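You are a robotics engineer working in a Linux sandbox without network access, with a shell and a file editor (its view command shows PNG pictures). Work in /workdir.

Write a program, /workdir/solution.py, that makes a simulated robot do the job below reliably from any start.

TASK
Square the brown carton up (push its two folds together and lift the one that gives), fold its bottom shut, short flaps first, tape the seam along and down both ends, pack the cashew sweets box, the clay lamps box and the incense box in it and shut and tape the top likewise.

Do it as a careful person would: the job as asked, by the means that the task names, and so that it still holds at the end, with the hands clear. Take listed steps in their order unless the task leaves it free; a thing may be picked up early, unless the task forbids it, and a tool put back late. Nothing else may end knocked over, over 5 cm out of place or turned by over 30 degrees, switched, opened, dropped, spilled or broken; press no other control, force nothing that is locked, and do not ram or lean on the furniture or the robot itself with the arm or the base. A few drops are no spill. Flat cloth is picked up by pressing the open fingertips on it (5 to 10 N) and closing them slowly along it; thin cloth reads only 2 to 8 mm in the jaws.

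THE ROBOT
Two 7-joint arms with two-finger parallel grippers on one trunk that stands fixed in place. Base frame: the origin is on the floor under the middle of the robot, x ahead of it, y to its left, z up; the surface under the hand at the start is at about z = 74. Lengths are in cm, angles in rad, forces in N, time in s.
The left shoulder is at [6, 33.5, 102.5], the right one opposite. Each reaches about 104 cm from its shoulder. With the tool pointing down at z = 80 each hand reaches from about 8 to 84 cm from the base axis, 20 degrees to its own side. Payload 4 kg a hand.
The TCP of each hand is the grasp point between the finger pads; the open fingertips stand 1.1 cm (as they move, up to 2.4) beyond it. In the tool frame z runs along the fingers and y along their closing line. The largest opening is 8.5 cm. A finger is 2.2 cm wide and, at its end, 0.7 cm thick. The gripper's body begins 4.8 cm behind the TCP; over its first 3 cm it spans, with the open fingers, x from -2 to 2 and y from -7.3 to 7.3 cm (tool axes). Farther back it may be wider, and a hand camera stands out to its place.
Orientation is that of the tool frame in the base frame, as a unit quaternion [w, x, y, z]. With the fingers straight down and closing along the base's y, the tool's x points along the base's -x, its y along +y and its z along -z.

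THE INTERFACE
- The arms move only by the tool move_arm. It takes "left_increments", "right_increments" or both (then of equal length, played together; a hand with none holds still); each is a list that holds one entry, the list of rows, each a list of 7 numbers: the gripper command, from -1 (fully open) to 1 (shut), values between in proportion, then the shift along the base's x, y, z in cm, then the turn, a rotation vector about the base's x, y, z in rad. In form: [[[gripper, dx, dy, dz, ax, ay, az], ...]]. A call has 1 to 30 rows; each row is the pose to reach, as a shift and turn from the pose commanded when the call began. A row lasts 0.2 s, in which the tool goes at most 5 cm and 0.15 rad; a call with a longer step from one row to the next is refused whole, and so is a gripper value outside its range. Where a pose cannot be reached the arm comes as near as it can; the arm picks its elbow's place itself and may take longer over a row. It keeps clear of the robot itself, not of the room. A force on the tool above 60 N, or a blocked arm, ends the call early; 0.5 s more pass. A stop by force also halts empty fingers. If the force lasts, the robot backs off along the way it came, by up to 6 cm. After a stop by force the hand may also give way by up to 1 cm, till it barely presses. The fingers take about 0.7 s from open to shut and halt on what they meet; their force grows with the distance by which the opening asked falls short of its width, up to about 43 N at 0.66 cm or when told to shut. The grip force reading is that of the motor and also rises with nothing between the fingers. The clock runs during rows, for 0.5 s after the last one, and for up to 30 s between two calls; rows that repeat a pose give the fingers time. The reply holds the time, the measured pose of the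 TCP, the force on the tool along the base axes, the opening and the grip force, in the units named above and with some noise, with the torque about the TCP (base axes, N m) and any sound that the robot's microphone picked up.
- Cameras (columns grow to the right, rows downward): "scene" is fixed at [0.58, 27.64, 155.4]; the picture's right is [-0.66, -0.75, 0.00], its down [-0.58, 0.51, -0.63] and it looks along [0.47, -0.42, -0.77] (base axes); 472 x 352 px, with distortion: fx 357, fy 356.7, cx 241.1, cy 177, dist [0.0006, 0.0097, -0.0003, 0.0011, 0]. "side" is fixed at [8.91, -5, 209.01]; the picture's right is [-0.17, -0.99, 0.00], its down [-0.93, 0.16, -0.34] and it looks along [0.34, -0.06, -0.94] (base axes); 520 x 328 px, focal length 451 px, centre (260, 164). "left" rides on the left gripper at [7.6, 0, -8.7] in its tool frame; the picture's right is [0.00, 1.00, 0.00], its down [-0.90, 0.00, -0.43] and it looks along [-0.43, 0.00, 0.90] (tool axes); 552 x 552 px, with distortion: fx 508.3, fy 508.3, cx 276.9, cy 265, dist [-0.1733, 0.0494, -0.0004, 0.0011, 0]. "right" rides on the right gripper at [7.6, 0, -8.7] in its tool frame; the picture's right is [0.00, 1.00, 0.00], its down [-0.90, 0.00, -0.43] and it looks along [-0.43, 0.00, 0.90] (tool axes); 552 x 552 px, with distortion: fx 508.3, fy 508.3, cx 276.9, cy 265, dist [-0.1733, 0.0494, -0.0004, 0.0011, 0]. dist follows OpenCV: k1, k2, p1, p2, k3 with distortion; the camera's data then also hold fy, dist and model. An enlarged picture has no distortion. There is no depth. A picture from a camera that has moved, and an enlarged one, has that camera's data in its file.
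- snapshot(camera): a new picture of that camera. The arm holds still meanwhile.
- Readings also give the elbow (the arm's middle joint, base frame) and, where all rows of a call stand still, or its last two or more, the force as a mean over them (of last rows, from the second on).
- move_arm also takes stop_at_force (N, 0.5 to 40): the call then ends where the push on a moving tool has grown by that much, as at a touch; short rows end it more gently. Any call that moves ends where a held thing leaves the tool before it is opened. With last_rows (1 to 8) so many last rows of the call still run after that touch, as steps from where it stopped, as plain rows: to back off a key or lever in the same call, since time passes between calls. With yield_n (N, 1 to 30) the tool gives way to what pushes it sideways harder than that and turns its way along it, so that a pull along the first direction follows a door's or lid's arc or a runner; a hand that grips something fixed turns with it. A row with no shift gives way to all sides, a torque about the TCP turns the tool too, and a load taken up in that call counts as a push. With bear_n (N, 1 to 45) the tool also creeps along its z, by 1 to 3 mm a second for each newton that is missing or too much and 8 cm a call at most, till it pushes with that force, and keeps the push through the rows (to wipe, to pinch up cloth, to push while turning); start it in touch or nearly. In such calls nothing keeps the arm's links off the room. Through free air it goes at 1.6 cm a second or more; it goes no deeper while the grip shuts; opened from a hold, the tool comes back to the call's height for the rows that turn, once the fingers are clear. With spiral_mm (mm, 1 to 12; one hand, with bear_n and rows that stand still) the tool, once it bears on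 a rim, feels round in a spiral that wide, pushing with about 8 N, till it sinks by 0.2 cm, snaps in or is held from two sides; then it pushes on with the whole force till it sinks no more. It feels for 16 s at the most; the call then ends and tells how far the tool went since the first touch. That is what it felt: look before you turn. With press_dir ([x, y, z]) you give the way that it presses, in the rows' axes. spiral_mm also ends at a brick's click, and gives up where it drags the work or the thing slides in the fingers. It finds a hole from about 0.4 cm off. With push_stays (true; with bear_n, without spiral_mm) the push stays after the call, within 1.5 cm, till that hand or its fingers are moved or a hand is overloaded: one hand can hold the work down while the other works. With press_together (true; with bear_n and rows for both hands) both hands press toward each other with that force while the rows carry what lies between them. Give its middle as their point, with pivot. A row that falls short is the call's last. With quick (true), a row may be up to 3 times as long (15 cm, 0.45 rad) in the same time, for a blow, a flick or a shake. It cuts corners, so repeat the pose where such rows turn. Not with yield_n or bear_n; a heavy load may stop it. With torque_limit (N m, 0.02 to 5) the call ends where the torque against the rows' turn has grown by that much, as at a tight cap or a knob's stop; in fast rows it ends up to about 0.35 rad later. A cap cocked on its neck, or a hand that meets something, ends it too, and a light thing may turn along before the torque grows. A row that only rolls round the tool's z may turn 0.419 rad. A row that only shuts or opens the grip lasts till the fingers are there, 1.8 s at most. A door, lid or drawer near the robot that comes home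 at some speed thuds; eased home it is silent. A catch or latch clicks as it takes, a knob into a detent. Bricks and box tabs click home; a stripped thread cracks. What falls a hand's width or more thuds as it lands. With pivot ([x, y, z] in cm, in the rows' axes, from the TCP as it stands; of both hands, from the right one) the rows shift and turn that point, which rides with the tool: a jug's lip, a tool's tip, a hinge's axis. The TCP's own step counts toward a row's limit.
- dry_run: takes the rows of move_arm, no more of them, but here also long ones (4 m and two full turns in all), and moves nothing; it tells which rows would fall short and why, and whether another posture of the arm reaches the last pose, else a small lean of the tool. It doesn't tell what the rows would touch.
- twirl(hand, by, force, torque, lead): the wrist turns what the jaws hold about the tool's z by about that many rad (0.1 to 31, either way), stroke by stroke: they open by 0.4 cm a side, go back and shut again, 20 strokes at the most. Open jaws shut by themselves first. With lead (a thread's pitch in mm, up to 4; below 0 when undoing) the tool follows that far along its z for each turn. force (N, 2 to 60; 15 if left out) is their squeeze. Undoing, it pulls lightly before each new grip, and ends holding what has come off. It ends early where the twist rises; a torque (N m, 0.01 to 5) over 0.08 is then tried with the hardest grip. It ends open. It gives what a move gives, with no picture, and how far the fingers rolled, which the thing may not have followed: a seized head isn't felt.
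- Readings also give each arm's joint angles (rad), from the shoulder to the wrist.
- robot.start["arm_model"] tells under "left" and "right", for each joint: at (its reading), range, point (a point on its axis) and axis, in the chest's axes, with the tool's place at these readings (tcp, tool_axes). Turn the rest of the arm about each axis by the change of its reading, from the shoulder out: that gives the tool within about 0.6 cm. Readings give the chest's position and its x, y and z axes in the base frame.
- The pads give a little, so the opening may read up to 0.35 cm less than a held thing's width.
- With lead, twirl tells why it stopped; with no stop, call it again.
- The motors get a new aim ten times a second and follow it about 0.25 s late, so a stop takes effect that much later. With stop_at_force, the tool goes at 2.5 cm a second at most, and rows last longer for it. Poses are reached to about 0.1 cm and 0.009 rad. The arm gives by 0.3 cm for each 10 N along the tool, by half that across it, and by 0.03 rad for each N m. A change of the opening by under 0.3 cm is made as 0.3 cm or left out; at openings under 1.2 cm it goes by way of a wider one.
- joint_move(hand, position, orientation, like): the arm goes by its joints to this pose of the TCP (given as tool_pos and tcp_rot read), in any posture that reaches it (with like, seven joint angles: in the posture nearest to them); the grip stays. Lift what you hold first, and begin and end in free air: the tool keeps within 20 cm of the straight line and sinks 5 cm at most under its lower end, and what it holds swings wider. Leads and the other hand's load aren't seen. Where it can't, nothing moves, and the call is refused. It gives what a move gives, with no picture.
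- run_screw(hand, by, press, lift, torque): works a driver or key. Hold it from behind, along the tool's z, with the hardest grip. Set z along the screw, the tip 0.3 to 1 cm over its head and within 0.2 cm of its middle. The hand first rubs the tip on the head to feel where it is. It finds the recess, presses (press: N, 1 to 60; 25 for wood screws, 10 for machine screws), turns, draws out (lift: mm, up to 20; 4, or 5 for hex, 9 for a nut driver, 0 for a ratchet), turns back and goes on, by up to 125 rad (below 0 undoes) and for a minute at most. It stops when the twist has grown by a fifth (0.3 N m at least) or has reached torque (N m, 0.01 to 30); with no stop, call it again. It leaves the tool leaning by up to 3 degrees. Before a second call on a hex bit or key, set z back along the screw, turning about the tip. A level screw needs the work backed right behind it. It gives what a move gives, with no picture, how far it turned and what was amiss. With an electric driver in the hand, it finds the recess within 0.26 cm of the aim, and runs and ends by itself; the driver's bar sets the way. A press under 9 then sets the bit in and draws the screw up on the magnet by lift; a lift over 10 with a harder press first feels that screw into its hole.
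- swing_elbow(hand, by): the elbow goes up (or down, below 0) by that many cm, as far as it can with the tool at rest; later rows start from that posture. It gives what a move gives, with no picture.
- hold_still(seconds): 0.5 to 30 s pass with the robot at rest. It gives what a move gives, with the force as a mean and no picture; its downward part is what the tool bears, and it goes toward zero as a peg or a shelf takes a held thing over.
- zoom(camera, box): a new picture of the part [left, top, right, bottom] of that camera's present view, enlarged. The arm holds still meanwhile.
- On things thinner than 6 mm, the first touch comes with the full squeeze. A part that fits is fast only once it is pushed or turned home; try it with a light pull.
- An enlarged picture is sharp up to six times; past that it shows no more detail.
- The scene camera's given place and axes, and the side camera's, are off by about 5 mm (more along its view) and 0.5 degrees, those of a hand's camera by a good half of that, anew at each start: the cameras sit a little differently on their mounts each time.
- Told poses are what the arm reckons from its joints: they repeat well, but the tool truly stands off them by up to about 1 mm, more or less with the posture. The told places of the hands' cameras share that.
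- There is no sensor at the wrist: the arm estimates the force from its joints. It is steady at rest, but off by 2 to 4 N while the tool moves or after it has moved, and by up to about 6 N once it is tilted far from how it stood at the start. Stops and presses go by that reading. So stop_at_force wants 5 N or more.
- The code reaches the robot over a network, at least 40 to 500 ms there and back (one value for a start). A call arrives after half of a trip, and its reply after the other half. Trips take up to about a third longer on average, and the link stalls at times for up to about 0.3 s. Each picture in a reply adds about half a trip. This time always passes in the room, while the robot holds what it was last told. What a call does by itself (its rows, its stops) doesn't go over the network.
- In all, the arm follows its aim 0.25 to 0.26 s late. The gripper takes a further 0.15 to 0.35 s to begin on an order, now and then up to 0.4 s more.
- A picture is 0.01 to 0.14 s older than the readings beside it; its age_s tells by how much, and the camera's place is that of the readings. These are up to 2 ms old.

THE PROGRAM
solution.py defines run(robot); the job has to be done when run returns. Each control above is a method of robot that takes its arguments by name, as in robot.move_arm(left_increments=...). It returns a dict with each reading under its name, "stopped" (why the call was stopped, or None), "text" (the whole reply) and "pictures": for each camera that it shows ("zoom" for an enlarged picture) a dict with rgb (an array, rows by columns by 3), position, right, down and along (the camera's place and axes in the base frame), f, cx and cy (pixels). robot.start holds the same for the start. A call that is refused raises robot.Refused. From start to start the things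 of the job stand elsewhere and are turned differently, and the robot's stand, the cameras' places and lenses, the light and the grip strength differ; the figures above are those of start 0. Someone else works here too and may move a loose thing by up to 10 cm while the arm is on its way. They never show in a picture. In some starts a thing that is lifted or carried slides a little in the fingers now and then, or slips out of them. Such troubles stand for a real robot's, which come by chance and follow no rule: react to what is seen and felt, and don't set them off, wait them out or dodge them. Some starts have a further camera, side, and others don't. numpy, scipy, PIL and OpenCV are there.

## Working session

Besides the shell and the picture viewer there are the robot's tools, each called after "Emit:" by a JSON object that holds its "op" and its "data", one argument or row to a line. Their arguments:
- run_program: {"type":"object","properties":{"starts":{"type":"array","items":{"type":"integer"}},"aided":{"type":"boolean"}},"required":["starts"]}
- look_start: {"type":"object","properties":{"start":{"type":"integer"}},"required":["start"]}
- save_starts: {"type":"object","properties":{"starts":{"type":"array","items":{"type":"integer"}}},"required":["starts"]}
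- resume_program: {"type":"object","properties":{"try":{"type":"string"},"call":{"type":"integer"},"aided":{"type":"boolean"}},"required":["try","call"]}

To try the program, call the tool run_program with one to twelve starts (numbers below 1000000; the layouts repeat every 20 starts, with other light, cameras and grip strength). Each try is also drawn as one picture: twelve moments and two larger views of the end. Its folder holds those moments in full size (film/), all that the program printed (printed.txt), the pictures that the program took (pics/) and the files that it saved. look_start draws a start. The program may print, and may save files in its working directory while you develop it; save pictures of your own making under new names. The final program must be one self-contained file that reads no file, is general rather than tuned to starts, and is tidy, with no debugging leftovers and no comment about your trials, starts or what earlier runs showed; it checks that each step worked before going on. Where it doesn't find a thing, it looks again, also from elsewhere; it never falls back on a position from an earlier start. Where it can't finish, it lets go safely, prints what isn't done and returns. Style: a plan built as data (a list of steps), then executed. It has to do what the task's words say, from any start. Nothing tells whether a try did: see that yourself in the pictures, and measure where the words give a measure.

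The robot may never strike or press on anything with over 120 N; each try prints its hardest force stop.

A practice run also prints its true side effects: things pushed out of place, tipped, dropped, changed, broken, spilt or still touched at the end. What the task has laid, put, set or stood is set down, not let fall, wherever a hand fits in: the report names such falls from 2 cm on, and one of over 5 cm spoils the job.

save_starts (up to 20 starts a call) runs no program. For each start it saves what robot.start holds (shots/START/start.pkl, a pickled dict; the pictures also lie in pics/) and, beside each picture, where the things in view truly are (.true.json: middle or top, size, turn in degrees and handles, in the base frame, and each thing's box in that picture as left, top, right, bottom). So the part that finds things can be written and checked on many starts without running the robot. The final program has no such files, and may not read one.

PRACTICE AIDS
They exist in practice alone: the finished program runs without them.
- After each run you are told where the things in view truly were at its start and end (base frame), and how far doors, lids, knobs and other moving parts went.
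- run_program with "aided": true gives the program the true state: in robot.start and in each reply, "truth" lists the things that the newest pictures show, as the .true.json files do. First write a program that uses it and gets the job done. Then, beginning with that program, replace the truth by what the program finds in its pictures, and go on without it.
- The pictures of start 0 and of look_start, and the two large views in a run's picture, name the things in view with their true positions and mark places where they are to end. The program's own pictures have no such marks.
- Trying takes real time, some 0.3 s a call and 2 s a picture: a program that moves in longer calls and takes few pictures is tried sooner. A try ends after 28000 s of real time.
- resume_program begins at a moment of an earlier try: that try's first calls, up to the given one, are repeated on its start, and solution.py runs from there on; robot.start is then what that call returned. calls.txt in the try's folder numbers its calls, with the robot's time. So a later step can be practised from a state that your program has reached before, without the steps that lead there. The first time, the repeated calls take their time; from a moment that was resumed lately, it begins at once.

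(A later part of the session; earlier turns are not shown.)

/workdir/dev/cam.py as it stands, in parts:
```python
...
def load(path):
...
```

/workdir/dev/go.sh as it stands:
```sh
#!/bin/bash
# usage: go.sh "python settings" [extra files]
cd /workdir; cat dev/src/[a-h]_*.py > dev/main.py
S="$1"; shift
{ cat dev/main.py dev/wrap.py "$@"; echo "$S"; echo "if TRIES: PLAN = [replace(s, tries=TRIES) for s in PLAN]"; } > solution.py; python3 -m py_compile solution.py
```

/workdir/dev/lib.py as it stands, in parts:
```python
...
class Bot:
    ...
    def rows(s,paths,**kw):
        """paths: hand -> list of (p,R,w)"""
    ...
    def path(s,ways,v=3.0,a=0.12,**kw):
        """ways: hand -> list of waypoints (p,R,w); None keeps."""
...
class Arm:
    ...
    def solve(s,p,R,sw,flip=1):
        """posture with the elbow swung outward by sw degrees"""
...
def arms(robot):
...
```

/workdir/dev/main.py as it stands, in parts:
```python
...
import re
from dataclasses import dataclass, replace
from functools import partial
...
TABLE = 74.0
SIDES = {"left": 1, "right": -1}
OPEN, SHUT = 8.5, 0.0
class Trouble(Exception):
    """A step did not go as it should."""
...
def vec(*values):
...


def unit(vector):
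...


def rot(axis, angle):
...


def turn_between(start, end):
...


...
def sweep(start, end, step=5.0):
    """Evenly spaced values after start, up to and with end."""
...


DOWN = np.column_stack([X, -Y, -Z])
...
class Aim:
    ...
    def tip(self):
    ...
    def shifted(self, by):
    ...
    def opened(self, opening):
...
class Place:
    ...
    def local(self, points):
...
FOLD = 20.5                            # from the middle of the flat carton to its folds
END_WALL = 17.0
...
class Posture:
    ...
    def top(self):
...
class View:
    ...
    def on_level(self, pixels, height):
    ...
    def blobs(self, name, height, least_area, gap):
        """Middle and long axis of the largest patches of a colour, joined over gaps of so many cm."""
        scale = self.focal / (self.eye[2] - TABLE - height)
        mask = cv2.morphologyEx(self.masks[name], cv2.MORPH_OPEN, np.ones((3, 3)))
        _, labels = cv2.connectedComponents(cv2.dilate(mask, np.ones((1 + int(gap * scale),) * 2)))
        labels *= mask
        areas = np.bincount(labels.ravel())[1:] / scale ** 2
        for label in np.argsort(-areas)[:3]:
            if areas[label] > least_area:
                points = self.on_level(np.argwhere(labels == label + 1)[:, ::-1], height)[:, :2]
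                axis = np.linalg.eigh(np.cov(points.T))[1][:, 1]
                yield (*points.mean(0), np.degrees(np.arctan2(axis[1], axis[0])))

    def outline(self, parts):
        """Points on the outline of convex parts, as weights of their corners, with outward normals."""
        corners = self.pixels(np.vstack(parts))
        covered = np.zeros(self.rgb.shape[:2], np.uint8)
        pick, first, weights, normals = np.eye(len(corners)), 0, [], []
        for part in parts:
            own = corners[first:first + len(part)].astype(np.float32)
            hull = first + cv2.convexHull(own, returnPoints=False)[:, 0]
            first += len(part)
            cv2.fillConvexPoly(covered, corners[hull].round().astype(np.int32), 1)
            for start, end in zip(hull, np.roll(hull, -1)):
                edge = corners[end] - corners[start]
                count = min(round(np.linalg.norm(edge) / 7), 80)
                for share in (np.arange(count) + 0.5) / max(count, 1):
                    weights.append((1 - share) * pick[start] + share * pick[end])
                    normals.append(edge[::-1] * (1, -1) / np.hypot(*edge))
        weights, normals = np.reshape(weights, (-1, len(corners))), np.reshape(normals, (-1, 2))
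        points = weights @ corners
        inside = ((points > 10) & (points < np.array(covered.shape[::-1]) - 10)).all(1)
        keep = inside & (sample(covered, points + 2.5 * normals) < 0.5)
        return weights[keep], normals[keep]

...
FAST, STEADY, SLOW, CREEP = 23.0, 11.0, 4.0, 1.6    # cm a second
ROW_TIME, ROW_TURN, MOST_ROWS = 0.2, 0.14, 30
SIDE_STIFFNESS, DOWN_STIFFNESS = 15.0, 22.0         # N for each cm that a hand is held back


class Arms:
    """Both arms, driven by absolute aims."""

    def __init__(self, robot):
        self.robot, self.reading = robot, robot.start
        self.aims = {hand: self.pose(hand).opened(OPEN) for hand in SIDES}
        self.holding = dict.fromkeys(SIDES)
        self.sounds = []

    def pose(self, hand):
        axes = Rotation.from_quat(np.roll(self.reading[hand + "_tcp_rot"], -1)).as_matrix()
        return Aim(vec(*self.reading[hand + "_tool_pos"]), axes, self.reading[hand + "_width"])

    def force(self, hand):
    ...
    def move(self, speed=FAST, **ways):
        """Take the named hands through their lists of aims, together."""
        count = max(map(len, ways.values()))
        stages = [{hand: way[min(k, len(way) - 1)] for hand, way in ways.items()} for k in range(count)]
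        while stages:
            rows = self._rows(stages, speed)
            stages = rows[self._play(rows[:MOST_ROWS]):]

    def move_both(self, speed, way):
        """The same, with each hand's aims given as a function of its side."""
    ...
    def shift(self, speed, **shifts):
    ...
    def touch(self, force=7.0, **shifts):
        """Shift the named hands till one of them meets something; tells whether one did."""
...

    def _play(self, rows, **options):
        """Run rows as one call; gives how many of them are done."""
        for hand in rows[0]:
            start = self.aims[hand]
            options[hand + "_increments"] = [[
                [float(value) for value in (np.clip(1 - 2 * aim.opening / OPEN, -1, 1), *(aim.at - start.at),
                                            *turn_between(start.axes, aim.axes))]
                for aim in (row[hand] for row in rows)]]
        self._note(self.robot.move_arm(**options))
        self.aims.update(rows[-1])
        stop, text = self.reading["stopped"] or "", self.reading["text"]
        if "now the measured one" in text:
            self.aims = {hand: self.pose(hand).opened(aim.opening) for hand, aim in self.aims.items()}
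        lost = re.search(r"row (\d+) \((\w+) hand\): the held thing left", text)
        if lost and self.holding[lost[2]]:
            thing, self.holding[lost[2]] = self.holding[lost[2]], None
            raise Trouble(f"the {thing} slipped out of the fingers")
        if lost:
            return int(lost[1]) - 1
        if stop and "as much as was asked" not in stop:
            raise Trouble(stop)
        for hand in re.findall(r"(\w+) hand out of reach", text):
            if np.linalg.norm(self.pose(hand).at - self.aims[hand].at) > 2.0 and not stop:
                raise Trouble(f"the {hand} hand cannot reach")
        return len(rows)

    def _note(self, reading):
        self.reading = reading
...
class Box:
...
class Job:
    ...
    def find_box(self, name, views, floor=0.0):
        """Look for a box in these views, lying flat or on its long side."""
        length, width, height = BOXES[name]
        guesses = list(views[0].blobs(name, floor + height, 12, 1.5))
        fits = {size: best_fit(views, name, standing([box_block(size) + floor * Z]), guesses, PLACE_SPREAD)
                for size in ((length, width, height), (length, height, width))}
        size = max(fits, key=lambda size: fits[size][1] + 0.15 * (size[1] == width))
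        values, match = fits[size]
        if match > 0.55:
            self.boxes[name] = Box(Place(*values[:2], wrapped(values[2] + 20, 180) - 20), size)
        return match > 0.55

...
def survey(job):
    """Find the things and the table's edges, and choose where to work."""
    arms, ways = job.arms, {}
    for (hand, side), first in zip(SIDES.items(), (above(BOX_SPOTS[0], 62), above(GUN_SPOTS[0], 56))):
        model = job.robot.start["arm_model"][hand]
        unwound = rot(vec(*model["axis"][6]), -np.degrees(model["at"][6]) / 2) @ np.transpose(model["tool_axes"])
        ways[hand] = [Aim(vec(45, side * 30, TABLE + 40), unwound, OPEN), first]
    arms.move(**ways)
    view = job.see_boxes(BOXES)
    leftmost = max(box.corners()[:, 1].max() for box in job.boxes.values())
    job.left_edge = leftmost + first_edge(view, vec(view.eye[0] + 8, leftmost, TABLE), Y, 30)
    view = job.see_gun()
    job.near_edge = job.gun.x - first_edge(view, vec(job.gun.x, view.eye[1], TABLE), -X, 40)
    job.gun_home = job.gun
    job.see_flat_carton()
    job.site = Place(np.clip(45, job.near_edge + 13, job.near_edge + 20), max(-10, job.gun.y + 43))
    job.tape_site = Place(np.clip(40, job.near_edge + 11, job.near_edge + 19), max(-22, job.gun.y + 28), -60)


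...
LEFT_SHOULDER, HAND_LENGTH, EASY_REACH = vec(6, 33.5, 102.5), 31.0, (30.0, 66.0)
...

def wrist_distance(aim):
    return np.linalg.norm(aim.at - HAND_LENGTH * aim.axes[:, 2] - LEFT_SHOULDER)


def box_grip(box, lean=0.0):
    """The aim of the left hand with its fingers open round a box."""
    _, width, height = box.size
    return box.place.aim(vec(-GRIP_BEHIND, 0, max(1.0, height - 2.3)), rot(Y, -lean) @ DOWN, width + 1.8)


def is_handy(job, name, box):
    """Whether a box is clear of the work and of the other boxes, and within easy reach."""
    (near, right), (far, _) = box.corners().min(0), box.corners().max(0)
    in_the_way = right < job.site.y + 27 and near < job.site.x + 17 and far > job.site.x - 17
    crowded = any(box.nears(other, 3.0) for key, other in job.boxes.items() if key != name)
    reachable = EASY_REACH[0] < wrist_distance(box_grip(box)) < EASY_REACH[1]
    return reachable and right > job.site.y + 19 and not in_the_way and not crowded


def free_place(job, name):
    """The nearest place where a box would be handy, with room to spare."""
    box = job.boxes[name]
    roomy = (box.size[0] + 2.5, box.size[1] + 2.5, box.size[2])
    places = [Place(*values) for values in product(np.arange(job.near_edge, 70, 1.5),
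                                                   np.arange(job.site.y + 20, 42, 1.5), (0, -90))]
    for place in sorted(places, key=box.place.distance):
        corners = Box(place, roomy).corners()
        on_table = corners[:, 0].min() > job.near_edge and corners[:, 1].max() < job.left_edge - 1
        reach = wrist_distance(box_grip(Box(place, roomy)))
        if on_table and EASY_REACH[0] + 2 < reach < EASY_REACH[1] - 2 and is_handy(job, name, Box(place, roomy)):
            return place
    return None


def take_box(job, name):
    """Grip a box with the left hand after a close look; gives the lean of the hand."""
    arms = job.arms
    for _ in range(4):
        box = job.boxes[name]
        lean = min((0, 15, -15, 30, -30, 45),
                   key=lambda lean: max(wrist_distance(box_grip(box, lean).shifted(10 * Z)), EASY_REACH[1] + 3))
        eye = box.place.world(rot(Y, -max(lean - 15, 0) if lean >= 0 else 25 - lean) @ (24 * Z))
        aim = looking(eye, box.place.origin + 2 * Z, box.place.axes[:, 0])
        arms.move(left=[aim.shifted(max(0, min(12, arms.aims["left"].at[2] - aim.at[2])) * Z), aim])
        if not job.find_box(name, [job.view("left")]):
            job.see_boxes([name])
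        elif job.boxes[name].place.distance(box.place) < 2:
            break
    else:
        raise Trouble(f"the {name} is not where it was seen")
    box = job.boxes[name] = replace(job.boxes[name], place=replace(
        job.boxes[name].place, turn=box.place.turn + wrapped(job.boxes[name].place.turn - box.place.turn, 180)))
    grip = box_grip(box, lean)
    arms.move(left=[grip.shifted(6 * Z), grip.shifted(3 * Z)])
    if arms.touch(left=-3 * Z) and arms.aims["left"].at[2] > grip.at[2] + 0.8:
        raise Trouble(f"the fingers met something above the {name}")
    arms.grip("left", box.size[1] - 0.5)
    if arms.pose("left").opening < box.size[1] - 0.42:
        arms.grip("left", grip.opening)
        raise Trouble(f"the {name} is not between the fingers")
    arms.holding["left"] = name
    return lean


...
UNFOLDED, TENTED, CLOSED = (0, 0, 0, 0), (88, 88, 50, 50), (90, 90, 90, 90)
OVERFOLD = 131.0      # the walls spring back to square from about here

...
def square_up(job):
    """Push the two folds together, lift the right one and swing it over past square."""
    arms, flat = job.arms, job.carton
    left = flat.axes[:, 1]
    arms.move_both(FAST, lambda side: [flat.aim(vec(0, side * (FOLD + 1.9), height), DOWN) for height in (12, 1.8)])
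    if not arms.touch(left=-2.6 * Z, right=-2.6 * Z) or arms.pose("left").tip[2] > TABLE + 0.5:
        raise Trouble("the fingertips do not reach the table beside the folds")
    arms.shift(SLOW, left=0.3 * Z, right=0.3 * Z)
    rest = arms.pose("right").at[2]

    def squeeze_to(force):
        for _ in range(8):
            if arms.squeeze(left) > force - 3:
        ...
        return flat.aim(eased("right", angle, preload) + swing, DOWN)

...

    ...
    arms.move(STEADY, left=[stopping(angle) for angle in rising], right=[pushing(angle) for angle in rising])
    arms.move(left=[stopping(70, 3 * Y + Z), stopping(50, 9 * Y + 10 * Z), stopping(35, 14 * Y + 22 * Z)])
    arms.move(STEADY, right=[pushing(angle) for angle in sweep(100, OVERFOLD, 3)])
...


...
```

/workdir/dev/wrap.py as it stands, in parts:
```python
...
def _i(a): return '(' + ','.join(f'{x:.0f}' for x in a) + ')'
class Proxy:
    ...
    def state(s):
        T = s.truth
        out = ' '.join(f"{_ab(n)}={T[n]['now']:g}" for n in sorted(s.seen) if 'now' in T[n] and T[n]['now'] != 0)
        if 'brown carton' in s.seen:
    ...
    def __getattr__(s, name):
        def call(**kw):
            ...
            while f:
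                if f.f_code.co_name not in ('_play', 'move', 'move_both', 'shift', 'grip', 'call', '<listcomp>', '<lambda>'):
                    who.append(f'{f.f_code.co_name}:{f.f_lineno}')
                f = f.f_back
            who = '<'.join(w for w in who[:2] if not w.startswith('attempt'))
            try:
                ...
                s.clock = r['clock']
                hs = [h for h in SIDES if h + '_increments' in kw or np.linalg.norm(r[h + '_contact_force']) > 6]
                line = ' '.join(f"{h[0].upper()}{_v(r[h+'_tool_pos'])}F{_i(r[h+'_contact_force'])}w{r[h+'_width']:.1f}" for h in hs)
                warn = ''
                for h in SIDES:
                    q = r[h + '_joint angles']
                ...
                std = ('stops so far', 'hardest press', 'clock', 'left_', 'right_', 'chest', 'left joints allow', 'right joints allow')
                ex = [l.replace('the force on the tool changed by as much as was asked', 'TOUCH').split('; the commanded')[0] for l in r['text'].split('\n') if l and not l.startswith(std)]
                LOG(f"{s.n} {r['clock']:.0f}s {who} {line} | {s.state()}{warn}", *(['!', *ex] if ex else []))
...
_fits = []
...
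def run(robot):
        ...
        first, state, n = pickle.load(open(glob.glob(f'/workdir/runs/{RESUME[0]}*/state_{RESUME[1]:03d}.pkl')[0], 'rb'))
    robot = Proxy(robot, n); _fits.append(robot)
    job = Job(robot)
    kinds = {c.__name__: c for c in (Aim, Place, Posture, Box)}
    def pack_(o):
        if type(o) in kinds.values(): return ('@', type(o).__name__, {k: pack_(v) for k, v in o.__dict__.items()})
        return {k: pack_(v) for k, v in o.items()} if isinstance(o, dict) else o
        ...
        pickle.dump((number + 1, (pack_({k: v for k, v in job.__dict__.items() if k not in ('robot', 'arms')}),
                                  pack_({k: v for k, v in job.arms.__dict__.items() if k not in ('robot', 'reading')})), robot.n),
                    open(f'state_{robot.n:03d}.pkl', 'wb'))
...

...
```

```bash
cd /workdir && python3 - <<'E'
def sub(p,a,b,cnt=1):
    s=open(p).read(); assert s.count(a)>=1,(p,a); open(p,'w').write(s.replace(a,b) if cnt==0 else s.replace(a,b,cnt))
def between(p,a,b,new):
    s=open(p).read(); i=s.index(a); j=s.index(b,i) if b else len(s); open(p,'w').write(s[:i]+new+s[j:])
open('dev/ed.py','w').write('''D='/workdir/dev/src/'
import glob
def P(p): return glob.glob(D+p+'_*.py')[0] if len(p)==1 else p
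def sub(p,a,b):
    p=P(p); s=open(p).read(); assert s.count(a)==1,(p,a,s.count(a)); open(p,'w').write(s.replace(a,b))
def between(p,a,b,new):
    p=P(p); s=open(p).read(); i=s.index(a); j=s.index(b,i) if b else len(s); open(p,'w').write(s[:i]+new+s[j:])
''')
E
python3 - <<'E'
import sys; sys.path.insert(0,'/workdir/dev')
from ed import *
between('c','class Arms:','    def pose(','''ELBOW_SWING = 26.0                                  # how far an elbow may swing from straight up


class Chain:
    """An arm's joints, to foresee where its elbow goes."""

    def __init__(self, model, chest):
        self.zero, self.axes = vec(*model["at"]), np.array(model["axis"])
        self.points = np.array([*model["point"], model["tcp"]]) + chest
        self.tool_axes = np.transpose(model["tool_axes"])

    def posture(self, joints):
        """The places of the joints and the TCP, the joints' axes and the tool's."""
        turn, points, axes = np.eye(3), [self.points[0]], []
        turns = Rotation.from_rotvec((joints - self.zero)[:, None] * self.axes).as_matrix()
        for own, axis, link in zip(turns, self.axes, np.diff(self.points, axis=0)):
            turn = turn @ own
            points.append(points[-1] + turn @ link)
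            axes.append(turn @ axis)
        return np.array(points), np.array(axes), turn @ self.tool_axes

    def reaching(self, joints, aim):
        """The nearest joint angles that put the tool at a nearby aim."""
        for _ in range(2):
            points, axes, tool = self.posture(joints)
            slopes = np.hstack([np.cross(axes, points[7] - points[:7]) / 30, axes])
            error = np.r_[(aim.at - points[7]) / 30, turn_between(tool, aim.axes)]
            joints = joints + slopes @ np.linalg.solve(slopes.T @ slopes + 1e-3 * np.eye(6), error)
        return joints

    def swing(self, joints):
        shoulder, elbow, wrist = self.posture(joints)[0][[1, 3, 5]]
        side = unit(np.cross(Z, wrist - shoulder))
        return np.degrees(np.arccos(np.clip(side @ unit(np.cross(elbow - shoulder, wrist - shoulder)), -1, 1)))


class Arms:
    """Both arms, driven by absolute aims, with their elbows kept up and so off the room's walls."""

    def __init__(self, robot):
        self.robot, self.reading = robot, robot.start
        self.chains = {hand: Chain(robot.start["arm_model"][hand], robot.start["chest position"]) for hand in SIDES}
        self.aims = {hand: self.pose(hand).opened(OPEN) for hand in SIDES}
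        self.holding = dict.fromkeys(SIDES)
        self.sounds = []

    def joints(self, hand):
        return vec(*self.reading[hand + "_joint angles"])

''')
sub('c','''held back


ELBOW''','''held back
ELBOW''')
sub('c','''            stages = rows[self._play(rows[:MOST_ROWS]):]
''','''            watched = [hand for hand in ways if hand == "left" or speed == FAST]
            count = min([MOST_ROWS] + [self._rows_with_elbow_up(hand, rows[:MOST_ROWS]) for hand in watched])
            stages = rows[self._play(rows[:count]):]
''')
sub('c','''    def _play(self''','''    def _rows_with_elbow_up(self, hand, rows):
        """Raise an elbow that has swung out; gives how many of the rows it then stays up for."""
        chain = self.chains[hand]
        if chain.swing(self.joints(hand)) > ELBOW_SWING - 10:
            self._note(self.robot.swing_elbow(hand=hand, by=30))
        joints = self.joints(hand)
        limit = max(ELBOW_SWING, chain.swing(joints) + 10)
        for count, row in enumerate(rows):
            joints = chain.reaching(joints, row[hand])
            if count > 1 and chain.swing(joints) > limit:
                return count
        return len(rows)

    def _play(self''')
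between('c','''        if "now the measured one" in text:''','''        lost =''','''        for hand, aim in self.aims.items():
            if "now the measured one" in text or f"{hand} hand out of reach" in text:
                self.aims[hand] = self.pose(hand).opened(aim.opening)
''')
between('c','''        for hand in re.findall(r"(\\w+) hand out''','''        return len(rows)

    def _note''','''        for hand, aim in rows[-1].items():
            if np.linalg.norm(self.aims[hand].at - aim.at) > 2.0 and not stop:
                raise Trouble(f"the {hand} hand cannot reach")
''')
between('d','''        model = job.robot''','''        ways[hand] =''','''        chain = arms.chains[hand]
        unwound = chain.posture(chain.zero * (1, 1, 1, 1, 1, 1, 0.5))[2]
''')

between('e','def wrist_distance','def box_grip','''def strain(aim):
    """By how much the left wrist is too near its shoulder or too far from it; below zero when it is neither."""
    distance = np.linalg.norm(aim.at - HAND_LENGTH * aim.axes[:, 2] - LEFT_SHOULDER)
    return max(EASY_REACH[0] - distance, distance - EASY_REACH[1])


''')
sub('e','''def is_handy(''','''def box_look(box, lean):
    """The aim, a little above the grip, from which the left hand's camera sees all of a box."""
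    grip = box_grip(box, lean).opened(OPEN)
    return grip.shifted(grip.axes @ vec(6, 0, -14))


def is_handy(''')
sub('e','''    reachable = EASY_REACH[0] < wrist_distance(box_grip(box)) < EASY_REACH[1]
    return reachable and right''','''    return strain(box_grip(box)) < 0 and right''')
sub('e','''        reach = wrist_distance(box_grip(Box(place, roomy)))
        if on_table and EASY_REACH[0] + 2 < reach < EASY_REACH[1] - 2 and is_handy''','''        if on_table and strain(box_grip(Box(place, roomy))) < -2 and is_handy''')
between('e','''        lean = min((0''','''        arms.move(left=[aim.shifted(max''','''        lean = min((0, 15, -15, 30, -30, 45), key=lambda lean: max(2, strain(box_grip(box, lean)), strain(box_look(box, lean))))
        aim = box_look(box, lean)
''')

between('f','''    left = flat.axes[:, 1]
    arms.move_both''','''    arms.move(left=[stopping(70''','''    leftward = flat.axes[:, 1]
    arms.move_both(FAST, lambda side: [flat.aim(vec(0, side * (FOLD + 1.7), height), DOWN) for height in (12, 1.8)])
    for hand in SIDES:
        if not arms.touch(**{hand: -2.6 * Z}) or arms.pose(hand).tip[2] > TABLE + 0.3:
            raise Trouble("the fingertips do not reach the table beside the folds")
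    arms.shift(SLOW, left=-0.2 * Z, right=0.3 * Z + leftward)
    for _ in range(6):
        missing = SQUEEZE + arms.force("right") @ leftward
        if missing < 3:
            break
        arms.shift(CREEP, right=missing / SIDE_STIFFNESS * leftward)
    else:
        raise Trouble("the folds are not between the hands")
    holds = {hand: (flat.local(arms.pose(hand).tip), flat.local(arms.aims[hand].tip)) for hand in SIDES}

    def eased(hand, angle, preload):
        measured, aimed = holds[hand]
        return aimed + np.interp(angle, [24, 40], [0, 1]) * (measured + preload - aimed)

    def pushing(angle):
        """The right fingers lean out at first, since the fold gives to a push on its lower edge."""
        preload = vec(0, np.interp(angle, [90, 115], [0.45, 0.15]), np.interp(angle, [50, 100], [-0.1, -0.45]))
        swing = END_WALL * (rot(X, -angle) - rot(X, -2)) @ -Y
        lean, contact = rot(X, np.interp(angle, [5, 16, 24, 50], [0, 30, 30, 0])), vec(0, 0.7, 0.4)
        return flat.aim(eased("right", angle, preload) + swing + contact - lean @ contact, lean @ DOWN)

    def stopping(angle, away=np.zeros(3)):
        share = np.interp(angle, [32, 70], [0, 1])
        return flat.aim(eased("left", angle, -0.35 * Y) + 0.7 * share * Z + away, rot(X, -55 * share) @ DOWN)

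    def swing_up(speed, angles):
        arms.move(speed, left=[stopping(angle) for angle in angles], right=[pushing(angle) for angle in angles])

    swing_up(SLOW, sweep(2, 40, 1.5))
    if not 1 < -arms.force("right") @ leftward < SQUEEZE + 3:
        raise Trouble("the right fold does not give")
    swing_up(STEADY, sweep(40, 100, 4))
''')
sub('f','''OVERFOLD = 131.0''','''SQUEEZE = 18.0
OVERFOLD = 131.0''')
sub('/workdir/dev/wrap.py',"""    robot = Proxy(robot, n); _fits.append(robot)
""","""    robot = Proxy(robot, n); _fits.append(robot)
    if 'arm_model' not in robot.start:
        first0 = pickle.load(open('/workdir/shots/0/start.pkl', 'rb'))
        robot.start = {**robot.hold_still(seconds=0.5), 'arm_model': first0['arm_model']}
""")
sub('/workdir/dev/wrap.py',"('robot', 'reading')","('robot', 'reading', 'chains')")
sub('/workdir/dev/wrap.py',"""if h + '_increments' in kw or""","""if h + '_increments' in kw or kw.get('hand') == h or""")
sub('/workdir/dev/wrap.py',"""                warn = ''
""","""                warn = f" e{_i(r[kw['hand']+'_elbow'])}" if name == 'swing_elbow' else ''
""")
sub('/workdir/dev/wrap.py',"""if 'now' in T[n] and T[n]['now'] != 0)""","""if 'now' in T[n] and abs(T[n]['now']) > 1 and 'back wall' not in n and 'right wall' not in n)""")
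sub('/workdir/dev/wrap.py',"""'call', '<listcomp>'""","""'call', 'touch', '<listcomp>'""")
sub('/workdir/dev/wrap.py',"""who = '<'.join(w for w in who[:2] if not w.startswith('attempt'))""","""who = who[0].replace('_rows_with_elbow_up', 'elbow')""")
E
dev/go.sh "LAST=6; FILM=(5,); TRIES=1"
```

```text
(no output)
```

Emit:
{"op": "run_program", "data": {
  "starts": [11,5,8],
  "aided": true
}}

```text
start 11: the program ran to its end; ended at 127 s after 68 calls; force stops 0; side effects: none; picture: runs/032_start11/film.png
truly, at the start (base frame, cm): brown carton middle [41.5, -21.5, 74.2], turned -90.0 degrees; cashew sweets box middle [34.1, 9.2, 75.7], turned -104.0 degrees; brown carton inside top [37.0, -21.5, 82.8], turned -90.0 degrees; clay lamps box middle [41.2, -5.3, 75.9], turned 7.0 degrees; incense box middle [50.1, 12.5, 75.2], turned 137.0 degrees; brown carton back top flap middle [50.9, -38.5, 75.2], turned to 0.0 degrees (shut 90.0, open 0.0); brown carton back wall middle [41.5, -38.5, 75.2], turned to 178.0 degrees (shut 90.0, open 0.0); brown carton right top flap middle [50.5, -42.0, 74.5], turned to -0.0 degrees (shut 90.0, open 0.0); brown carton right wall middle [41.5, -42.0, 74.5], turned to 2.0 degrees (shut 90.0, open 0.0); brown carton back bottom flap middle [32.1, -38.5, 75.2], turned to 0.0 degrees (shut 90.0, open 0.0); brown carton right bottom flap middle [32.5, -42.0, 74.5], turned to -0.0 degrees (shut 90.0, open 0.0); brown carton front top flap middle [50.9, -21.5, 74.2], turned to 0.0 degrees (shut 90.0, open 0.0); red tape gun middle [43.9, -65.6, 76.9], turned 10.0 degrees; brown carton left wall middle [41.5, -18.0, 74.9], turned to 2.0 degrees (shut 90.0, open 0.0); brown carton left top flap middle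 [50.5, -18.0, 74.9], turned to 0.0 degrees (shut 90.0, open 0.0); brown carton front bottom flap middle [32.1, -21.5, 74.2], turned to 0.0 degrees (shut 90.0, open 0.0)
truly, at the end (base frame, cm): brown carton middle [43.4, -9.0, 74.2], turned -90.0 degrees; cashew sweets box middle [41.1, 31.0, 75.7], turned 0.0 degrees; brown carton inside top [38.9, -9.0, 82.8], turned -90.0 degrees; clay lamps box middle [66.6, 17.4, 75.9], turned -90.0 degrees; incense box middle [51.6, 20.5, 75.2], turned 180.0 degrees; brown carton right wall middle [43.4, -21.1, 82.9], turned to 90.2 degrees (shut 90.0, open 0.0); brown carton right bottom flap middle [34.4, -21.1, 82.9], turned to -0.0 degrees (shut 90.0, open 0.0); brown carton right top flap middle [52.4, -21.1, 82.9], turned to -0.0 degrees (shut 90.0, open 0.0); brown carton back wall middle [43.4, -8.9, 91.5], turned to 89.8 degrees (shut 90.0, open 0.0); brown carton back bottom flap middle [34.0, -8.9, 91.5], turned to 0.0 degrees (shut 90.0, open 0.0); brown carton back top flap middle [52.8, -8.9, 91.5], turned to 0.0 degrees (shut 90.0, open 0.0); brown carton left wall middle [43.4, 3.2, 82.9], turned to 90.2 degrees (shut 90.0, open 0.0); brown carton left bottom flap middle [34.4, 3.2, 82.9], turned to -0.0 degrees (shut 90.0, open 0.0); brown carton left top flap middle [52.4, 3.2, 82.9], turned to -0.0 degrees (shut 90.0, open 0.0); brown carton front bottom flap middle [34.0, -9.0, 74.2], turned to 0.0 degrees (shut 90.0, open 0.0); brown carton front top flap middle [52.8, -9.0, 74.2], turned to 0.0 degrees (shut 90.0, open 0.0)
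truly, parts that move: brown carton back top flap turns from 90 (shut) to 0 (open) degrees: 0 at the start, 0 to 0 on the way, 0 at the end; brown carton back wall turns from 90 (shut) to 0 (open) degrees: 178 at the start, 45.8 to 178 on the way, 89.8 at the end; brown carton right top flap turns from 90 (shut) to 0 (open) degrees: -0 at the start, -0 to -0 on the way, -0 at the end; brown carton right wall turns from 90 (shut) to 0 (open) degrees: 2 at the start, 2 to 134.2 on the way, 90.2 at the end; brown carton back bottom flap turns from 90 (shut) to 0 (open) degrees: 0 at the start, 0 to 0 on the way, 0 at the end; brown carton right bottom flap turns from 90 (shut) to 0 (open) degrees: -0 at the start, -0 to -0 on the way, -0 at the end; brown carton front top flap turns from 90 (shut) to 0 (open) degrees: 0 at the start, 0 to 0 on the way, 0 at the end; brown carton left wall turns from 90 (shut) to 0 (open) degrees: 2 at the start, 2 to 134.2 on the way, 90.2 at the end
Traceback (most recent call last):
  File "solution.py", line 1392, in run
    ok = carry_out(job, step)
  File "solution.py", line 1258, in carry_out
    if not attempt(job, step.name, step.act)[1]:
           ~~~~~~~^^^^^^^^^^^^^^^^^^^^^^^^^^
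  File "solution.py", line 1250, in attempt
    return action(job), True
           ~~~~~~^^^^^
  File "solution.py", line 920, in square_up
    arms.shift(FAST, right=8 * Z - 3 * left)
                                       ^^^^
NameError: name 'left' is not defined

FAILED step 3 square the carton up at call 68, 126.4 s

start 5: the program ran to its end; ended at 46 s after 32 calls; force stops 0; side effects: none; picture: runs/032_start5/film.png
truly, at the start (base frame, cm): brown carton middle [40.8, -17.3, 74.2], turned -109.0 degrees; cashew sweets box middle [27.4, 13.7, 75.7], turned -60.0 degrees; brown carton inside top [36.6, -15.9, 82.8], turned -109.0 degrees; clay lamps box middle [37.4, 5.0, 75.9], turned -89.0 degrees; incense box middle [47.5, 12.6, 75.2], turned -105.0 degrees; brown carton front top flap middle [49.7, -20.4, 74.2], turned to 0.0 degrees (shut 90.0, open 0.0); brown carton left top flap middle [50.4, -17.0, 74.9], turned to 0.0 degrees (shut 90.0, open 0.0); carton leaflet middle [69.5, -20.3, 87.3], turned -107.0 degrees; brown carton back top flap middle [44.1, -36.5, 75.2], turned to 0.0 degrees (shut 90.0, open 0.0); brown carton left wall middle [42.0, -14.0, 74.9], turned to 2.0 degrees (shut 90.0, open 0.0); brown carton back wall middle [35.2, -33.4, 75.2], turned to 178.0 degrees (shut 90.0, open 0.0); brown carton left bottom flap middle [33.5, -11.1, 74.9], turned to 0.0 degrees (shut 90.0, open 0.0); brown carton right top flap middle [42.5, -39.7, 74.5], turned to -0.0 degrees (shut 90.0, open 0.0); brown carton right wall middle [34.0, -36.7, 74.5], turned to 2.0 degrees (shut 90.0, open 0.0); brown carton front bottom flap middle [31.9, -14.3, 74.2], turned to 0.0 degrees (shut 90.0, open 0.0); brown carton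 back bottom flap middle [26.3, -30.3, 75.2], turned to 0.0 degrees (shut 90.0, open 0.0)
truly, at the end (base frame, cm): brown carton middle [40.8, -17.3, 74.2], turned -109.0 degrees; cashew sweets box middle [27.4, 13.7, 75.7], turned -60.0 degrees; brown carton inside top [36.6, -15.9, 82.8], turned -109.0 degrees; clay lamps box middle [37.4, 5.0, 75.9], turned -89.0 degrees; incense box middle [47.5, 12.6, 75.2], turned -105.0 degrees
truly, parts that move: brown carton front top flap turns from 90 (shut) to 0 (open) degrees: 0 at the start, 0 to 0 on the way, 0 at the end; brown carton left top flap turns from 90 (shut) to 0 (open) degrees: 0 at the start, 0 to 0 on the way, 0 at the end; brown carton back top flap turns from 90 (shut) to 0 (open) degrees: 0 at the start, 0 to 0 on the way, 0 at the end; brown carton left wall turns from 90 (shut) to 0 (open) degrees: 2 at the start, 2 to 2 on the way, 2 at the end; brown carton back wall turns from 90 (shut) to 0 (open) degrees: 178 at the start, 178 to 178 on the way, 178 at the end; brown carton left bottom flap turns from 90 (shut) to 0 (open) degrees: 0 at the start, 0 to 0 on the way, 0 at the end; brown carton right top flap turns from 90 (shut) to 0 (open) degrees: -0 at the start, -0 to -0 on the way, -0 at the end; brown carton right wall turns from 90 (shut) to 0 (open) degrees: 2 at the start, 2 to 2 on the way, 2 at the end
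clear the work site: the cashew sweets box is not where it was seen
FAILED step 1 clear the work site at call 32, 45.2 s

start 8: the program ran to its end; ended at 142 s after 72 calls; force stops 0; side effects: none; picture: runs/032_start8/film.png
truly, at the start (base frame, cm): brown carton middle [57.7, -19.6, 74.2], turned -78.0 degrees; cashew sweets box middle [45.3, 2.2, 75.7], turned -39.0 degrees; brown carton inside top [53.3, -20.6, 82.8], turned -78.0 degrees; clay lamps box middle [48.7, 17.5, 75.9], turned 151.0 degrees; incense box middle [67.1, 9.6, 75.2], turned -179.0 degrees; brown carton back bottom flap middle [52.2, -38.3, 75.2], turned to 0.0 degrees (shut 90.0, open 0.0); brown carton back wall middle [61.3, -36.2, 75.2], turned to 178.0 degrees (shut 90.0, open 0.0); brown carton right bottom flap middle [53.3, -41.6, 74.5], turned to -0.0 degrees (shut 90.0, open 0.0); brown carton right wall middle [62.1, -39.7, 74.5], turned to 2.0 degrees (shut 90.0, open 0.0); brown carton front bottom flap middle [48.5, -21.7, 74.2], turned to 0.0 degrees (shut 90.0, open 0.0); brown carton left bottom flap middle [48.1, -18.2, 74.9], turned to 0.0 degrees (shut 90.0, open 0.0); brown carton left wall middle [56.9, -16.2, 74.9], turned to 2.0 degrees (shut 90.0, open 0.0); brown carton back top flap middle [70.5, -34.2, 75.2], turned to 0.0 degrees (shut 90.0, open 0.0); brown carton right top flap middle [70.9, -37.7, 74.5], turned to -0.0 degrees (shut 90.0, open 0.0); brown carton front top flap middle [66.8, -17.6, 74.2], turned to 0.0 degrees (shut 90.0, open 0.0); brown carton left top flap middle [65.7, -14.3, 74.9], turned to 0.0 degrees (shut 90.0, open 0.0)
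truly, at the end (base frame, cm): brown carton middle [51.7, -9.3, 74.2], turned -89.0 degrees; cashew sweets box middle [47.3, 32.5, 75.7], turned 0.0 degrees; brown carton inside top [47.3, -9.4, 82.8], turned -89.0 degrees; clay lamps box middle [48.9, 22.0, 75.9], turned -180.0 degrees; incense box middle [68.4, 20.5, 75.2], turned -180.0 degrees; brown carton right wall middle [51.9, -21.6, 82.9], turned to 89.2 degrees (shut 90.0, open 0.0); brown carton right top flap middle [60.9, -21.5, 82.8], turned to -0.0 degrees (shut 90.0, open 0.0); brown carton right bottom flap middle [42.9, -21.7, 82.8], turned to -0.0 degrees (shut 90.0, open 0.0); brown carton back wall middle [51.7, -9.5, 91.5], turned to 90.8 degrees (shut 90.0, open 0.0); brown carton back top flap middle [61.1, -9.4, 91.5], turned to 0.0 degrees (shut 90.0, open 0.0); brown carton back bottom flap middle [42.4, -9.7, 91.5], turned to 0.0 degrees (shut 90.0, open 0.0); brown carton left wall middle [51.6, 2.7, 82.9], turned to 89.2 degrees (shut 90.0, open 0.0); brown carton left bottom flap middle [42.6, 2.6, 82.9], turned to -0.0 degrees (shut 90.0, open 0.0); brown carton left top flap middle [60.6, 2.8, 82.9], turned to -0.0 degrees (shut 90.0, open 0.0); brown carton front top flap middle [61.1, -9.2, 74.2], turned to 0.0 degrees (shut 90.0, open 0.0); brown carton front bottom flap middle [42.4, -9.4, 74.2], turned to 0.0 degrees (shut 90.0, open 0.0)
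truly, parts that move: brown carton back bottom flap turns from 90 (shut) to 0 (open) degrees: 0 at the start, 0 to 0 on the way, 0 at the end; brown carton back wall turns from 90 (shut) to 0 (open) degrees: 178 at the start, 46.2 to 178 on the way, 90.8 at the end; brown carton right bottom flap turns from 90 (shut) to 0 (open) degrees: -0 at the start, -0 to -0 on the way, -0 at the end; brown carton right wall turns from 90 (shut) to 0 (open) degrees: 2 at the start, 2 to 133.8 on the way, 89.2 at the end; brown carton front bottom flap turns from 90 (shut) to 0 (open) degrees: 0 at the start, 0 to 0 on the way, 0 at the end; brown carton left bottom flap turns from 90 (shut) to 0 (open) degrees: 0 at the start, 0 to 0 on the way, -0 at the end; brown carton left wall turns from 90 (shut) to 0 (open) degrees: 2 at the start, 2 to 133.8 on the way, 89.2 at the end; brown carton back top flap turns from 90 (shut) to 0 (open) degrees: 0 at the start, 0 to 0 on the way, 0 at the end
Traceback (most recent call last):
  File "solution.py", line 1392, in run
    ok = carry_out(job, step)
  File "solution.py", line 1258, in carry_out
    if not attempt(job, step.name, step.act)[1]:
           ~~~~~~~^^^^^^^^^^^^^^^^^^^^^^^^^^
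  File "solution.py", line 1250, in attempt
    return action(job), True
           ~~~~~~^^^^^
  File "solution.py", line 920, in square_up
    arms.shift(FAST, right=8 * Z - 3 * left)
                                       ^^^^
NameError: name 'left' is not defined

FAILED step 3 square the carton up at call 72, 141.2 s
```

```bash
cd /workdir && cat > dev/lint.py <<'E'
import symtable,sys,builtins,ast,re
src=open('/workdir/dev/main.py').read(); top=symtable.symtable(src,'m','exec')
G={s.get_name() for s in top.get_symbols() if s.is_assigned() or s.is_imported() or s.is_namespace()}|set(dir(builtins))
def walk(t):
    for s in t.get_symbols():
        if s.is_global() and s.is_referenced() and s.get_name() not in G: print('UNDEFINED',s.get_name(),'in',t.get_name())
    for c in t.get_children(): walk(c)
walk(top)
for n in ast.walk(ast.parse(src)):
    names=[n.name] if isinstance(n,(ast.FunctionDef,ast.ClassDef)) else [n.id] if isinstance(n,ast.Name) and isinstance(n.ctx,ast.Store) else []
    for k in names:
        if len(re.findall(r'\b'+k+r'\b',src))<2 and k not in('run','__init__'): print('UNUSED',k)
for i,l in enumerate(src.split('\n')):
    if len(l)>120: print('long line',i+1)
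E
echo 'python3 dev/lint.py' >> dev/go.sh
cat > dev/lg.sh <<'E'
#!/bin/bash
# lg.sh RUN FROMSTEP [TOSTEP] [width]
f=$(ls -d /workdir/runs/$1* | head -1)/log.txt
awk -v a="$2" -v b="${3:-99}" '/^== /{s=$2} s>=a && s<=b' $f | grep -v " pic \|^      fit" | sed 's/stopped in row/row/; s/ hand)/)/' | cut -c1-${4:-200}
E
chmod +x dev/lg.sh; sed -i 's/right=8 \* Z - 3 \* left)/right=8 * Z - 3 * leftward)/' dev/src/f_carton.py; dev/go.sh ""; sed -n '/== 1/,$p' runs/032_start5/log.txt | head -24 | cut -c1-200; dev/lg.sh 032_start8 3; ls runs/032_start5
```

```text
UNDEFINED self in top
long line 173
long line 715
long line 760
long line 1173
== 1 clear the work site
10 15s clear_site:749 R(37.1,-36.9,119.7)F(1,-1,0)w8.5 | lw=2 C(40.8,-17.3,74.2)-109,0
11 19s take_box:717 L(30.8,6.5,88.5)F(2,-0,0)w8.5 | lw=2 C(40.8,-17.3,74.2)-109,0
12 pic left
      fit cashew sweets box (29.1,10.6,119.9) 0.47
      fit cashew sweets box (28.2,10.4,120.5) 0.39
   seen find_box cashew sweets box False 
13 22s views_from:569 L(48.9,16.0,124.9)F(1,-1,1)w8.5 | 
14 pic left
      fit cashew sweets box (27.1,13.3,119.6) 1.00
      fit cashew sweets box (27.2,13.0,119.5) 0.62
   seen find_box cashew sweets box True (27.1,13.3,-60.4)(13.0, 5.6, 3.4) err(-0.29,-0.41,-0.4)
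15 25s take_box:717 L(30.9,6.6,88.5)F(1,-0,1)w8.5 | lw=2 C(40.8,-17.3,74.2)-109,0
16 pic left
      fit cashew sweets box (29.1,10.5,120.0) 0.50
      fit cashew sweets box (28.3,10.3,120.2) 0.40
   seen find_box cashew sweets box False 
17 28s views_from:569 L(48.9,16.0,124.9)F(1,-2,-1)w8.5 | 
18 pic left
      fit cashew sweets box (27.2,13.2,119.6) 0.98
      fit cashew sweets box (27.8,13.2,113.3) 0.58
   seen find_box cashew sweets box True (27.2,13.2,-60.4)(13.0, 5.6, 3.4) err(-0.22,-0.47,-0.4)
19 31s take_box:717 L(31.0,6.5,88.5)F(0,-1,-1)w8.5 | lw=2 C(40.8,-17.3,74.2)-109,0
20 pic left
== 3 square the carton up
54 97s square_up:879 L(51.5,3.0,78.2)F(1,0,1)w0.0 R(52.3,-41.3,78.0)F(-0,1,-2)w0.0 | lw=2 C(51.8,-10.7,74.2)-89,0
55 99s square_up:881 L(51.4,3.0,76.4)F(0,0,2)w0.0 | lw=2 C(51.8,-10.7,74.2)-89,0 ! row 6 (left): TOUCH
56 101s square_up:881 R(52.3,-41.3,76.4)F(-0,0,0)w0.0 | lw=2 C(51.8,-10.7,74.2)-89,0 ! row 6 (right): TOUCH
57 102s square_up:883 L(51.4,3.0,76.4)F(-0,1,5)w0.0 R(52.3,-40.3,76.7)F(0,-0,-2)w0.0 | lw=2 C(51.8,-10.1,74.2)-89,0
58 104s square_up:888 L(51.6,3.4,76.5)F(-0,4,6)w0.0 R(52.3,-39.8,76.8)F(0,-9,0)w0.0 | lw=2 C(51.8,-9.7,74.2)-89,0
59 105s square_up:888 L(51.6,3.7,76.5)F(-0,9,7)w0.0 R(52.3,-39.5,76.8)F(1,-13,-1)w0.0 | lw=2 C(51.9,-9.3,74.2)-89,0
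60 106s square_up:888 L(51.6,3.8,76.4)F(-0,10,8)w0.0 R(52.3,-39.3,76.8)F(2,-15,-0)w0.0 | lw=2 C(51.9,-9.2,74.2)-89,0
61 107s square_up:888 L(51.6,4.0,76.4)F(-1,13,8)w0.0 R(52.3,-39.2,76.8)F(2,-17,-0)w0.0 | lw=2 C(51.9,-9.1,74.2)-89,0
62 113s swing_up:909 L(51.7,4.2,76.6)F(-0,2,1)w0.0 R(52.3,-35.4,87.0)F(2,-4,-1)w0.0 | lw=39.9 C(51.9,-9.0,74.2)-89,0
63 114s swing_up:909 L(51.7,4.8,76.6)F(-1,3,-1)w0.0 R(52.2,-32.5,89.6)F(1,-3,2)w0.0 | lw=52.8 C(51.9,-8.9,74.4)-89,1
64 117s elbow:479 L(51.7,4.8,76.4)F(1,3,-1)w0.0 | lw=52.7 C(51.9,-8.9,74.3)-89,1 e(37,28,130) ! left hand out of reach, approached as far as the arm can: row 1
65 118s swing_up:909 L(51.7,5.4,76.3)F(-0,3,-1)w0.0 R(52.2,-29.4,91.5)F(1,-4,3)w0.0 | lw=65.4 C(51.9,-8.8,74.5)-89,2
66 120s elbow:479 L(51.7,5.4,76.3)F(-0,4,-1)w0.0 | lw=65.4 C(51.9,-8.8,74.5)-89,2 e(40,32,127) ! left hand out of reach, approached as far as the arm can: row 1
67 122s swing_up:909 L(51.6,5.6,76.1)F(2,1,-0)w0.0 R(52.0,-18.8,92.9)F(1,1,3)w0.0 | lw=103.7 C(51.8,-9.0,74.7)-89,2
68 126s square_up:915 L(51.3,17.6,98.4)F(2,0,3)w0.0 | lw=101.4 C(51.8,-9.0,74.2)-89,0
69 128s square_up:916 R(51.8,-10.9,88.7)F(2,-0,0)w0.0 | lw=133.8 C(51.7,-9.4,74.2)-89,0
70 137s wait:427  | lw=133.7 C(51.7,-9.3,74.2)-89,0
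71 141s square_up:918 R(52.0,-27.6,92.7)F(0,1,1)w0.0 | lw=89.3 C(51.7,-9.3,74.2)-89,0
calls.txt
film
film.png
fit_003_clb.jpg
fit_006_tg.jpg
fit_009_c.jpg
fit_012_csb.jpg
fit_016_csb.jpg
fit_020_csb.jpg
fit_024_csb.jpg
fit_029_clb.jpg
log.txt
pics
printed.txt
solution.py
state_009.pkl
```

View /workdir/runs/032_start5/fit_012_csb.jpg

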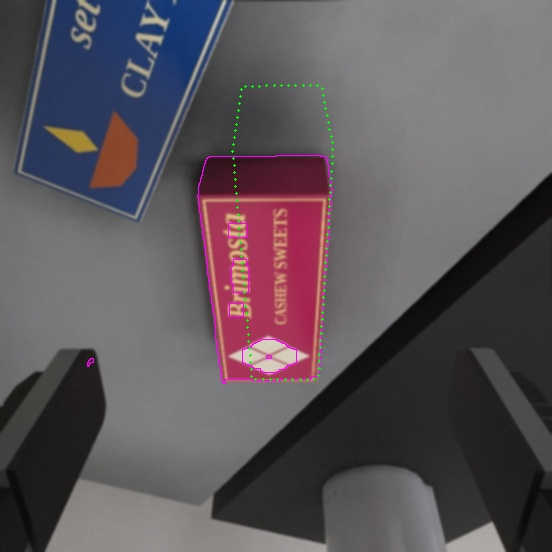

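```bash
cd /workdir && grep -h "elbow" runs/032_*/log.txt | cut -c1-330; dev/lg.sh 032_start11 3 | tail -11
```

```text
1 1s elbow:479 R(47.6,-40.8,106.5)F(1,1,-0)w8.5 | lw=2 C(41.5,-21.5,74.2)-90,0 e(19,-29,142) ! right hand out of reach, approached as far as the arm can: row 1
34 59s elbow:479 L(66.6,19.6,77.1)F(0,-0,0)w5.1 |  C(41.5,-21.5,74.2)-90,0 e(42,30,124) ! left hand out of reach, approached as far as the arm can: row 1
46 78s elbow:479 L(43.1,-7.8,77.4)F(-0,-1,3)w0.0 R(43.1,-29.1,77.7)F(1,-4,8)w0.0 | lw=2 C(43.4,-9.8,74.2)-90,0 e(32,17,131) ! left hand out of reach, approached as far as the arm can: row 1
59 101s elbow:479 L(43.2,5.2,76.4)F(-1,4,-1)w0.0 | lw=48.3 C(43.4,-8.4,74.2)-90,0 e(35,29,133) ! left hand out of reach, approached as far as the arm can: row 1
61 105s elbow:479 L(43.2,5.6,76.3)F(0,5,-1)w0.0 | lw=56.7 C(43.4,-8.3,74.3)-90,1 e(36,30,132) ! left hand out of reach, approached as far as the arm can: row 1
63 109s elbow:479 L(43.3,6.0,76.0)F(0,4,0)w0.0 R(43.2,-18.4,92.9)F(0,-1,9)w0.0 | lw=103.5 C(43.4,-8.5,74.7)-90,2 e(42,37,125) ! left hand out of reach, approached as far as the arm can: row 1
1 3s elbow:479 R(48.3,-24.9,103.8)F(-0,0,-0)w8.5 | lw=2 C(40.8,-17.3,74.2)-109,0 e(19,-34,142) ! right hand out of reach, approached as far as the arm can: row 1
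1 2s elbow:479 R(54.6,-30.8,98.4)F(1,1,-1)w8.5 | lw=2 C(57.7,-19.6,74.2)-78,0 e(26,-37,140) ?rq(-0.2,0.5,-0.4,1.4,0.2,1.2,2.9)e(26,-37,140) ! right hand out of reach, approached as far as the arm can: row 1
13 21s elbow:479 L(52.0,15.8,91.1)F(2,0,-0)w8.5 | lw=2 e(29,31,137) ! left hand out of reach, approached as far as the arm can: row 1
32 54s elbow:479 L(47.9,-0.0,90.6)F(0,0,0)w8.5 | lw=2 C(57.7,-19.6,74.2)-78,0 e(29,20,136) ! left hand out of reach, approached as far as the arm can: row 1
48 83s elbow:479 L(58.4,-17.2,77.6)F(3,1,1)w0.0 | lw=2 C(57.7,-19.7,74.2)-77,0 e(37,11,120) ! left hand out of reach, approached as far as the arm can: row 1
64 117s elbow:479 L(51.7,4.8,76.4)F(1,3,-1)w0.0 | lw=52.7 C(51.9,-8.9,74.3)-89,1 e(37,28,130) ! left hand out of reach, approached as far as the arm can: row 1
66 120s elbow:479 L(51.7,5.4,76.3)F(-0,4,-1)w0.0 | lw=65.4 C(51.9,-8.8,74.5)-89,2 e(40,32,127) ! left hand out of reach, approached as far as the arm can: row 1
57 98s swing_up:909 L(43.2,4.7,76.6)F(0,3,2)w0.0 R(43.1,-34.9,86.9)F(-0,-4,-0)w0.0 | lw=40.1 C(43.5,-8.5,74.2)-90,0
58 99s swing_up:909 L(43.2,5.1,76.4)F(-1,3,-0)w0.0 R(43.2,-33.0,88.8)F(0,-4,1)w0.0 | lw=48.3 C(43.4,-8.4,74.2)-90,0
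59 101s elbow:479 L(43.2,5.2,76.4)F(-1,4,-1)w0.0 | lw=48.3 C(43.4,-8.4,74.2)-90,0 e(35,29,133) ! left hand out of reach, approached as far as the arm can: row 1
60 102s swing_up:909 L(43.3,5.6,76.4)F(-0,4,-1)w0.0 R(43.2,-31.1,90.2)F(-0,-6,4)w0.0 | lw=56.7 C(43.5,-8.3,74.4)-90,1
61 105s elbow:479 L(43.2,5.6,76.3)F(0,5,-1)w0.0 | lw=56.7 C(43.4,-8.3,74.3)-90,1 e(36,30,132) ! left hand out of reach, approached as far as the arm can: row 1
62 108s swing_up:909 L(43.3,6.1,76.0)F(-0,3,0)w0.0 R(43.2,-18.4,92.9)F(-0,-2,9)w0.0 | lw=103.4 C(43.4,-8.5,74.7)-90,2
63 109s elbow:479 L(43.3,6.0,76.0)F(0,4,0)w0.0 R(43.2,-18.4,92.9)F(0,-1,9)w0.0 | lw=103.5 C(43.4,-8.5,74.7)-90,2 e(42,37,125) ! left hand out of reach, approached as far as the arm can: row 1
64 111s square_up:915 L(43.2,18.2,98.4)F(-0,-0,-1)w0.0 R(43.2,-18.4,92.9)F(0,-1,9)w0.0 | lw=101.3 C(43.4,-8.5,74.2)-90,0
65 114s square_up:916 R(43.1,-10.5,88.6)F(1,-1,3)w0.0 | lw=134.2 C(43.4,-9.0,74.2)-90,0
66 123s wait:427  | lw=134.1 C(43.4,-9.0,74.2)-90,0
67 126s square_up:918 R(43.1,-27.1,92.7)F(1,-1,-0)w0.0 | lw=90.2 C(43.4,-9.0,74.2)-90,0
```

```bash
cd /workdir && python3 - <<'E'
import sys; sys.path.insert(0,'/workdir/dev')
from ed import *
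between('b','''                points = self.on_level(np.argwhere''','''    def outline''','''                points = self.on_level(np.argwhere(labels == label + 1)[:, ::-1], height)
                ground = ((points - self.eye) @ self.axes[:, 2]) ** 3
                axis = np.linalg.eigh(np.cov(points[:, :2].T, aweights=ground))[1][:, 1]
                yield (*np.average(points[:, :2], 0, ground), np.degrees(np.arctan2(axis[1], axis[0])))

''')
sub('d','''        guesses = list(views[0].blobs(name, floor + height, 12, 1.5))
''','''        guesses = list(views[0].blobs(name, floor + height / 2, 12, 1.5))
        guesses += [astuple(self.boxes[name].place)] if name in self.boxes else []
''')
sub('a','import dataclass, replace','import astuple, dataclass, replace')
sub('/workdir/dev/wrap.py',"""if l and not l.startswith(std)]""","""if l and not l.startswith(std) and not (name == 'swing_elbow' and 'out of reach' in l)]""")
E
sed -i "s/s.get_name() not in G:/s.get_name() not in G|{'self'}:/" dev/lint.py
dev/go.sh "LAST=6; FILM=(5,); TRIES=1"
```

```text
long line 173
long line 717
long line 762
long line 1175
```

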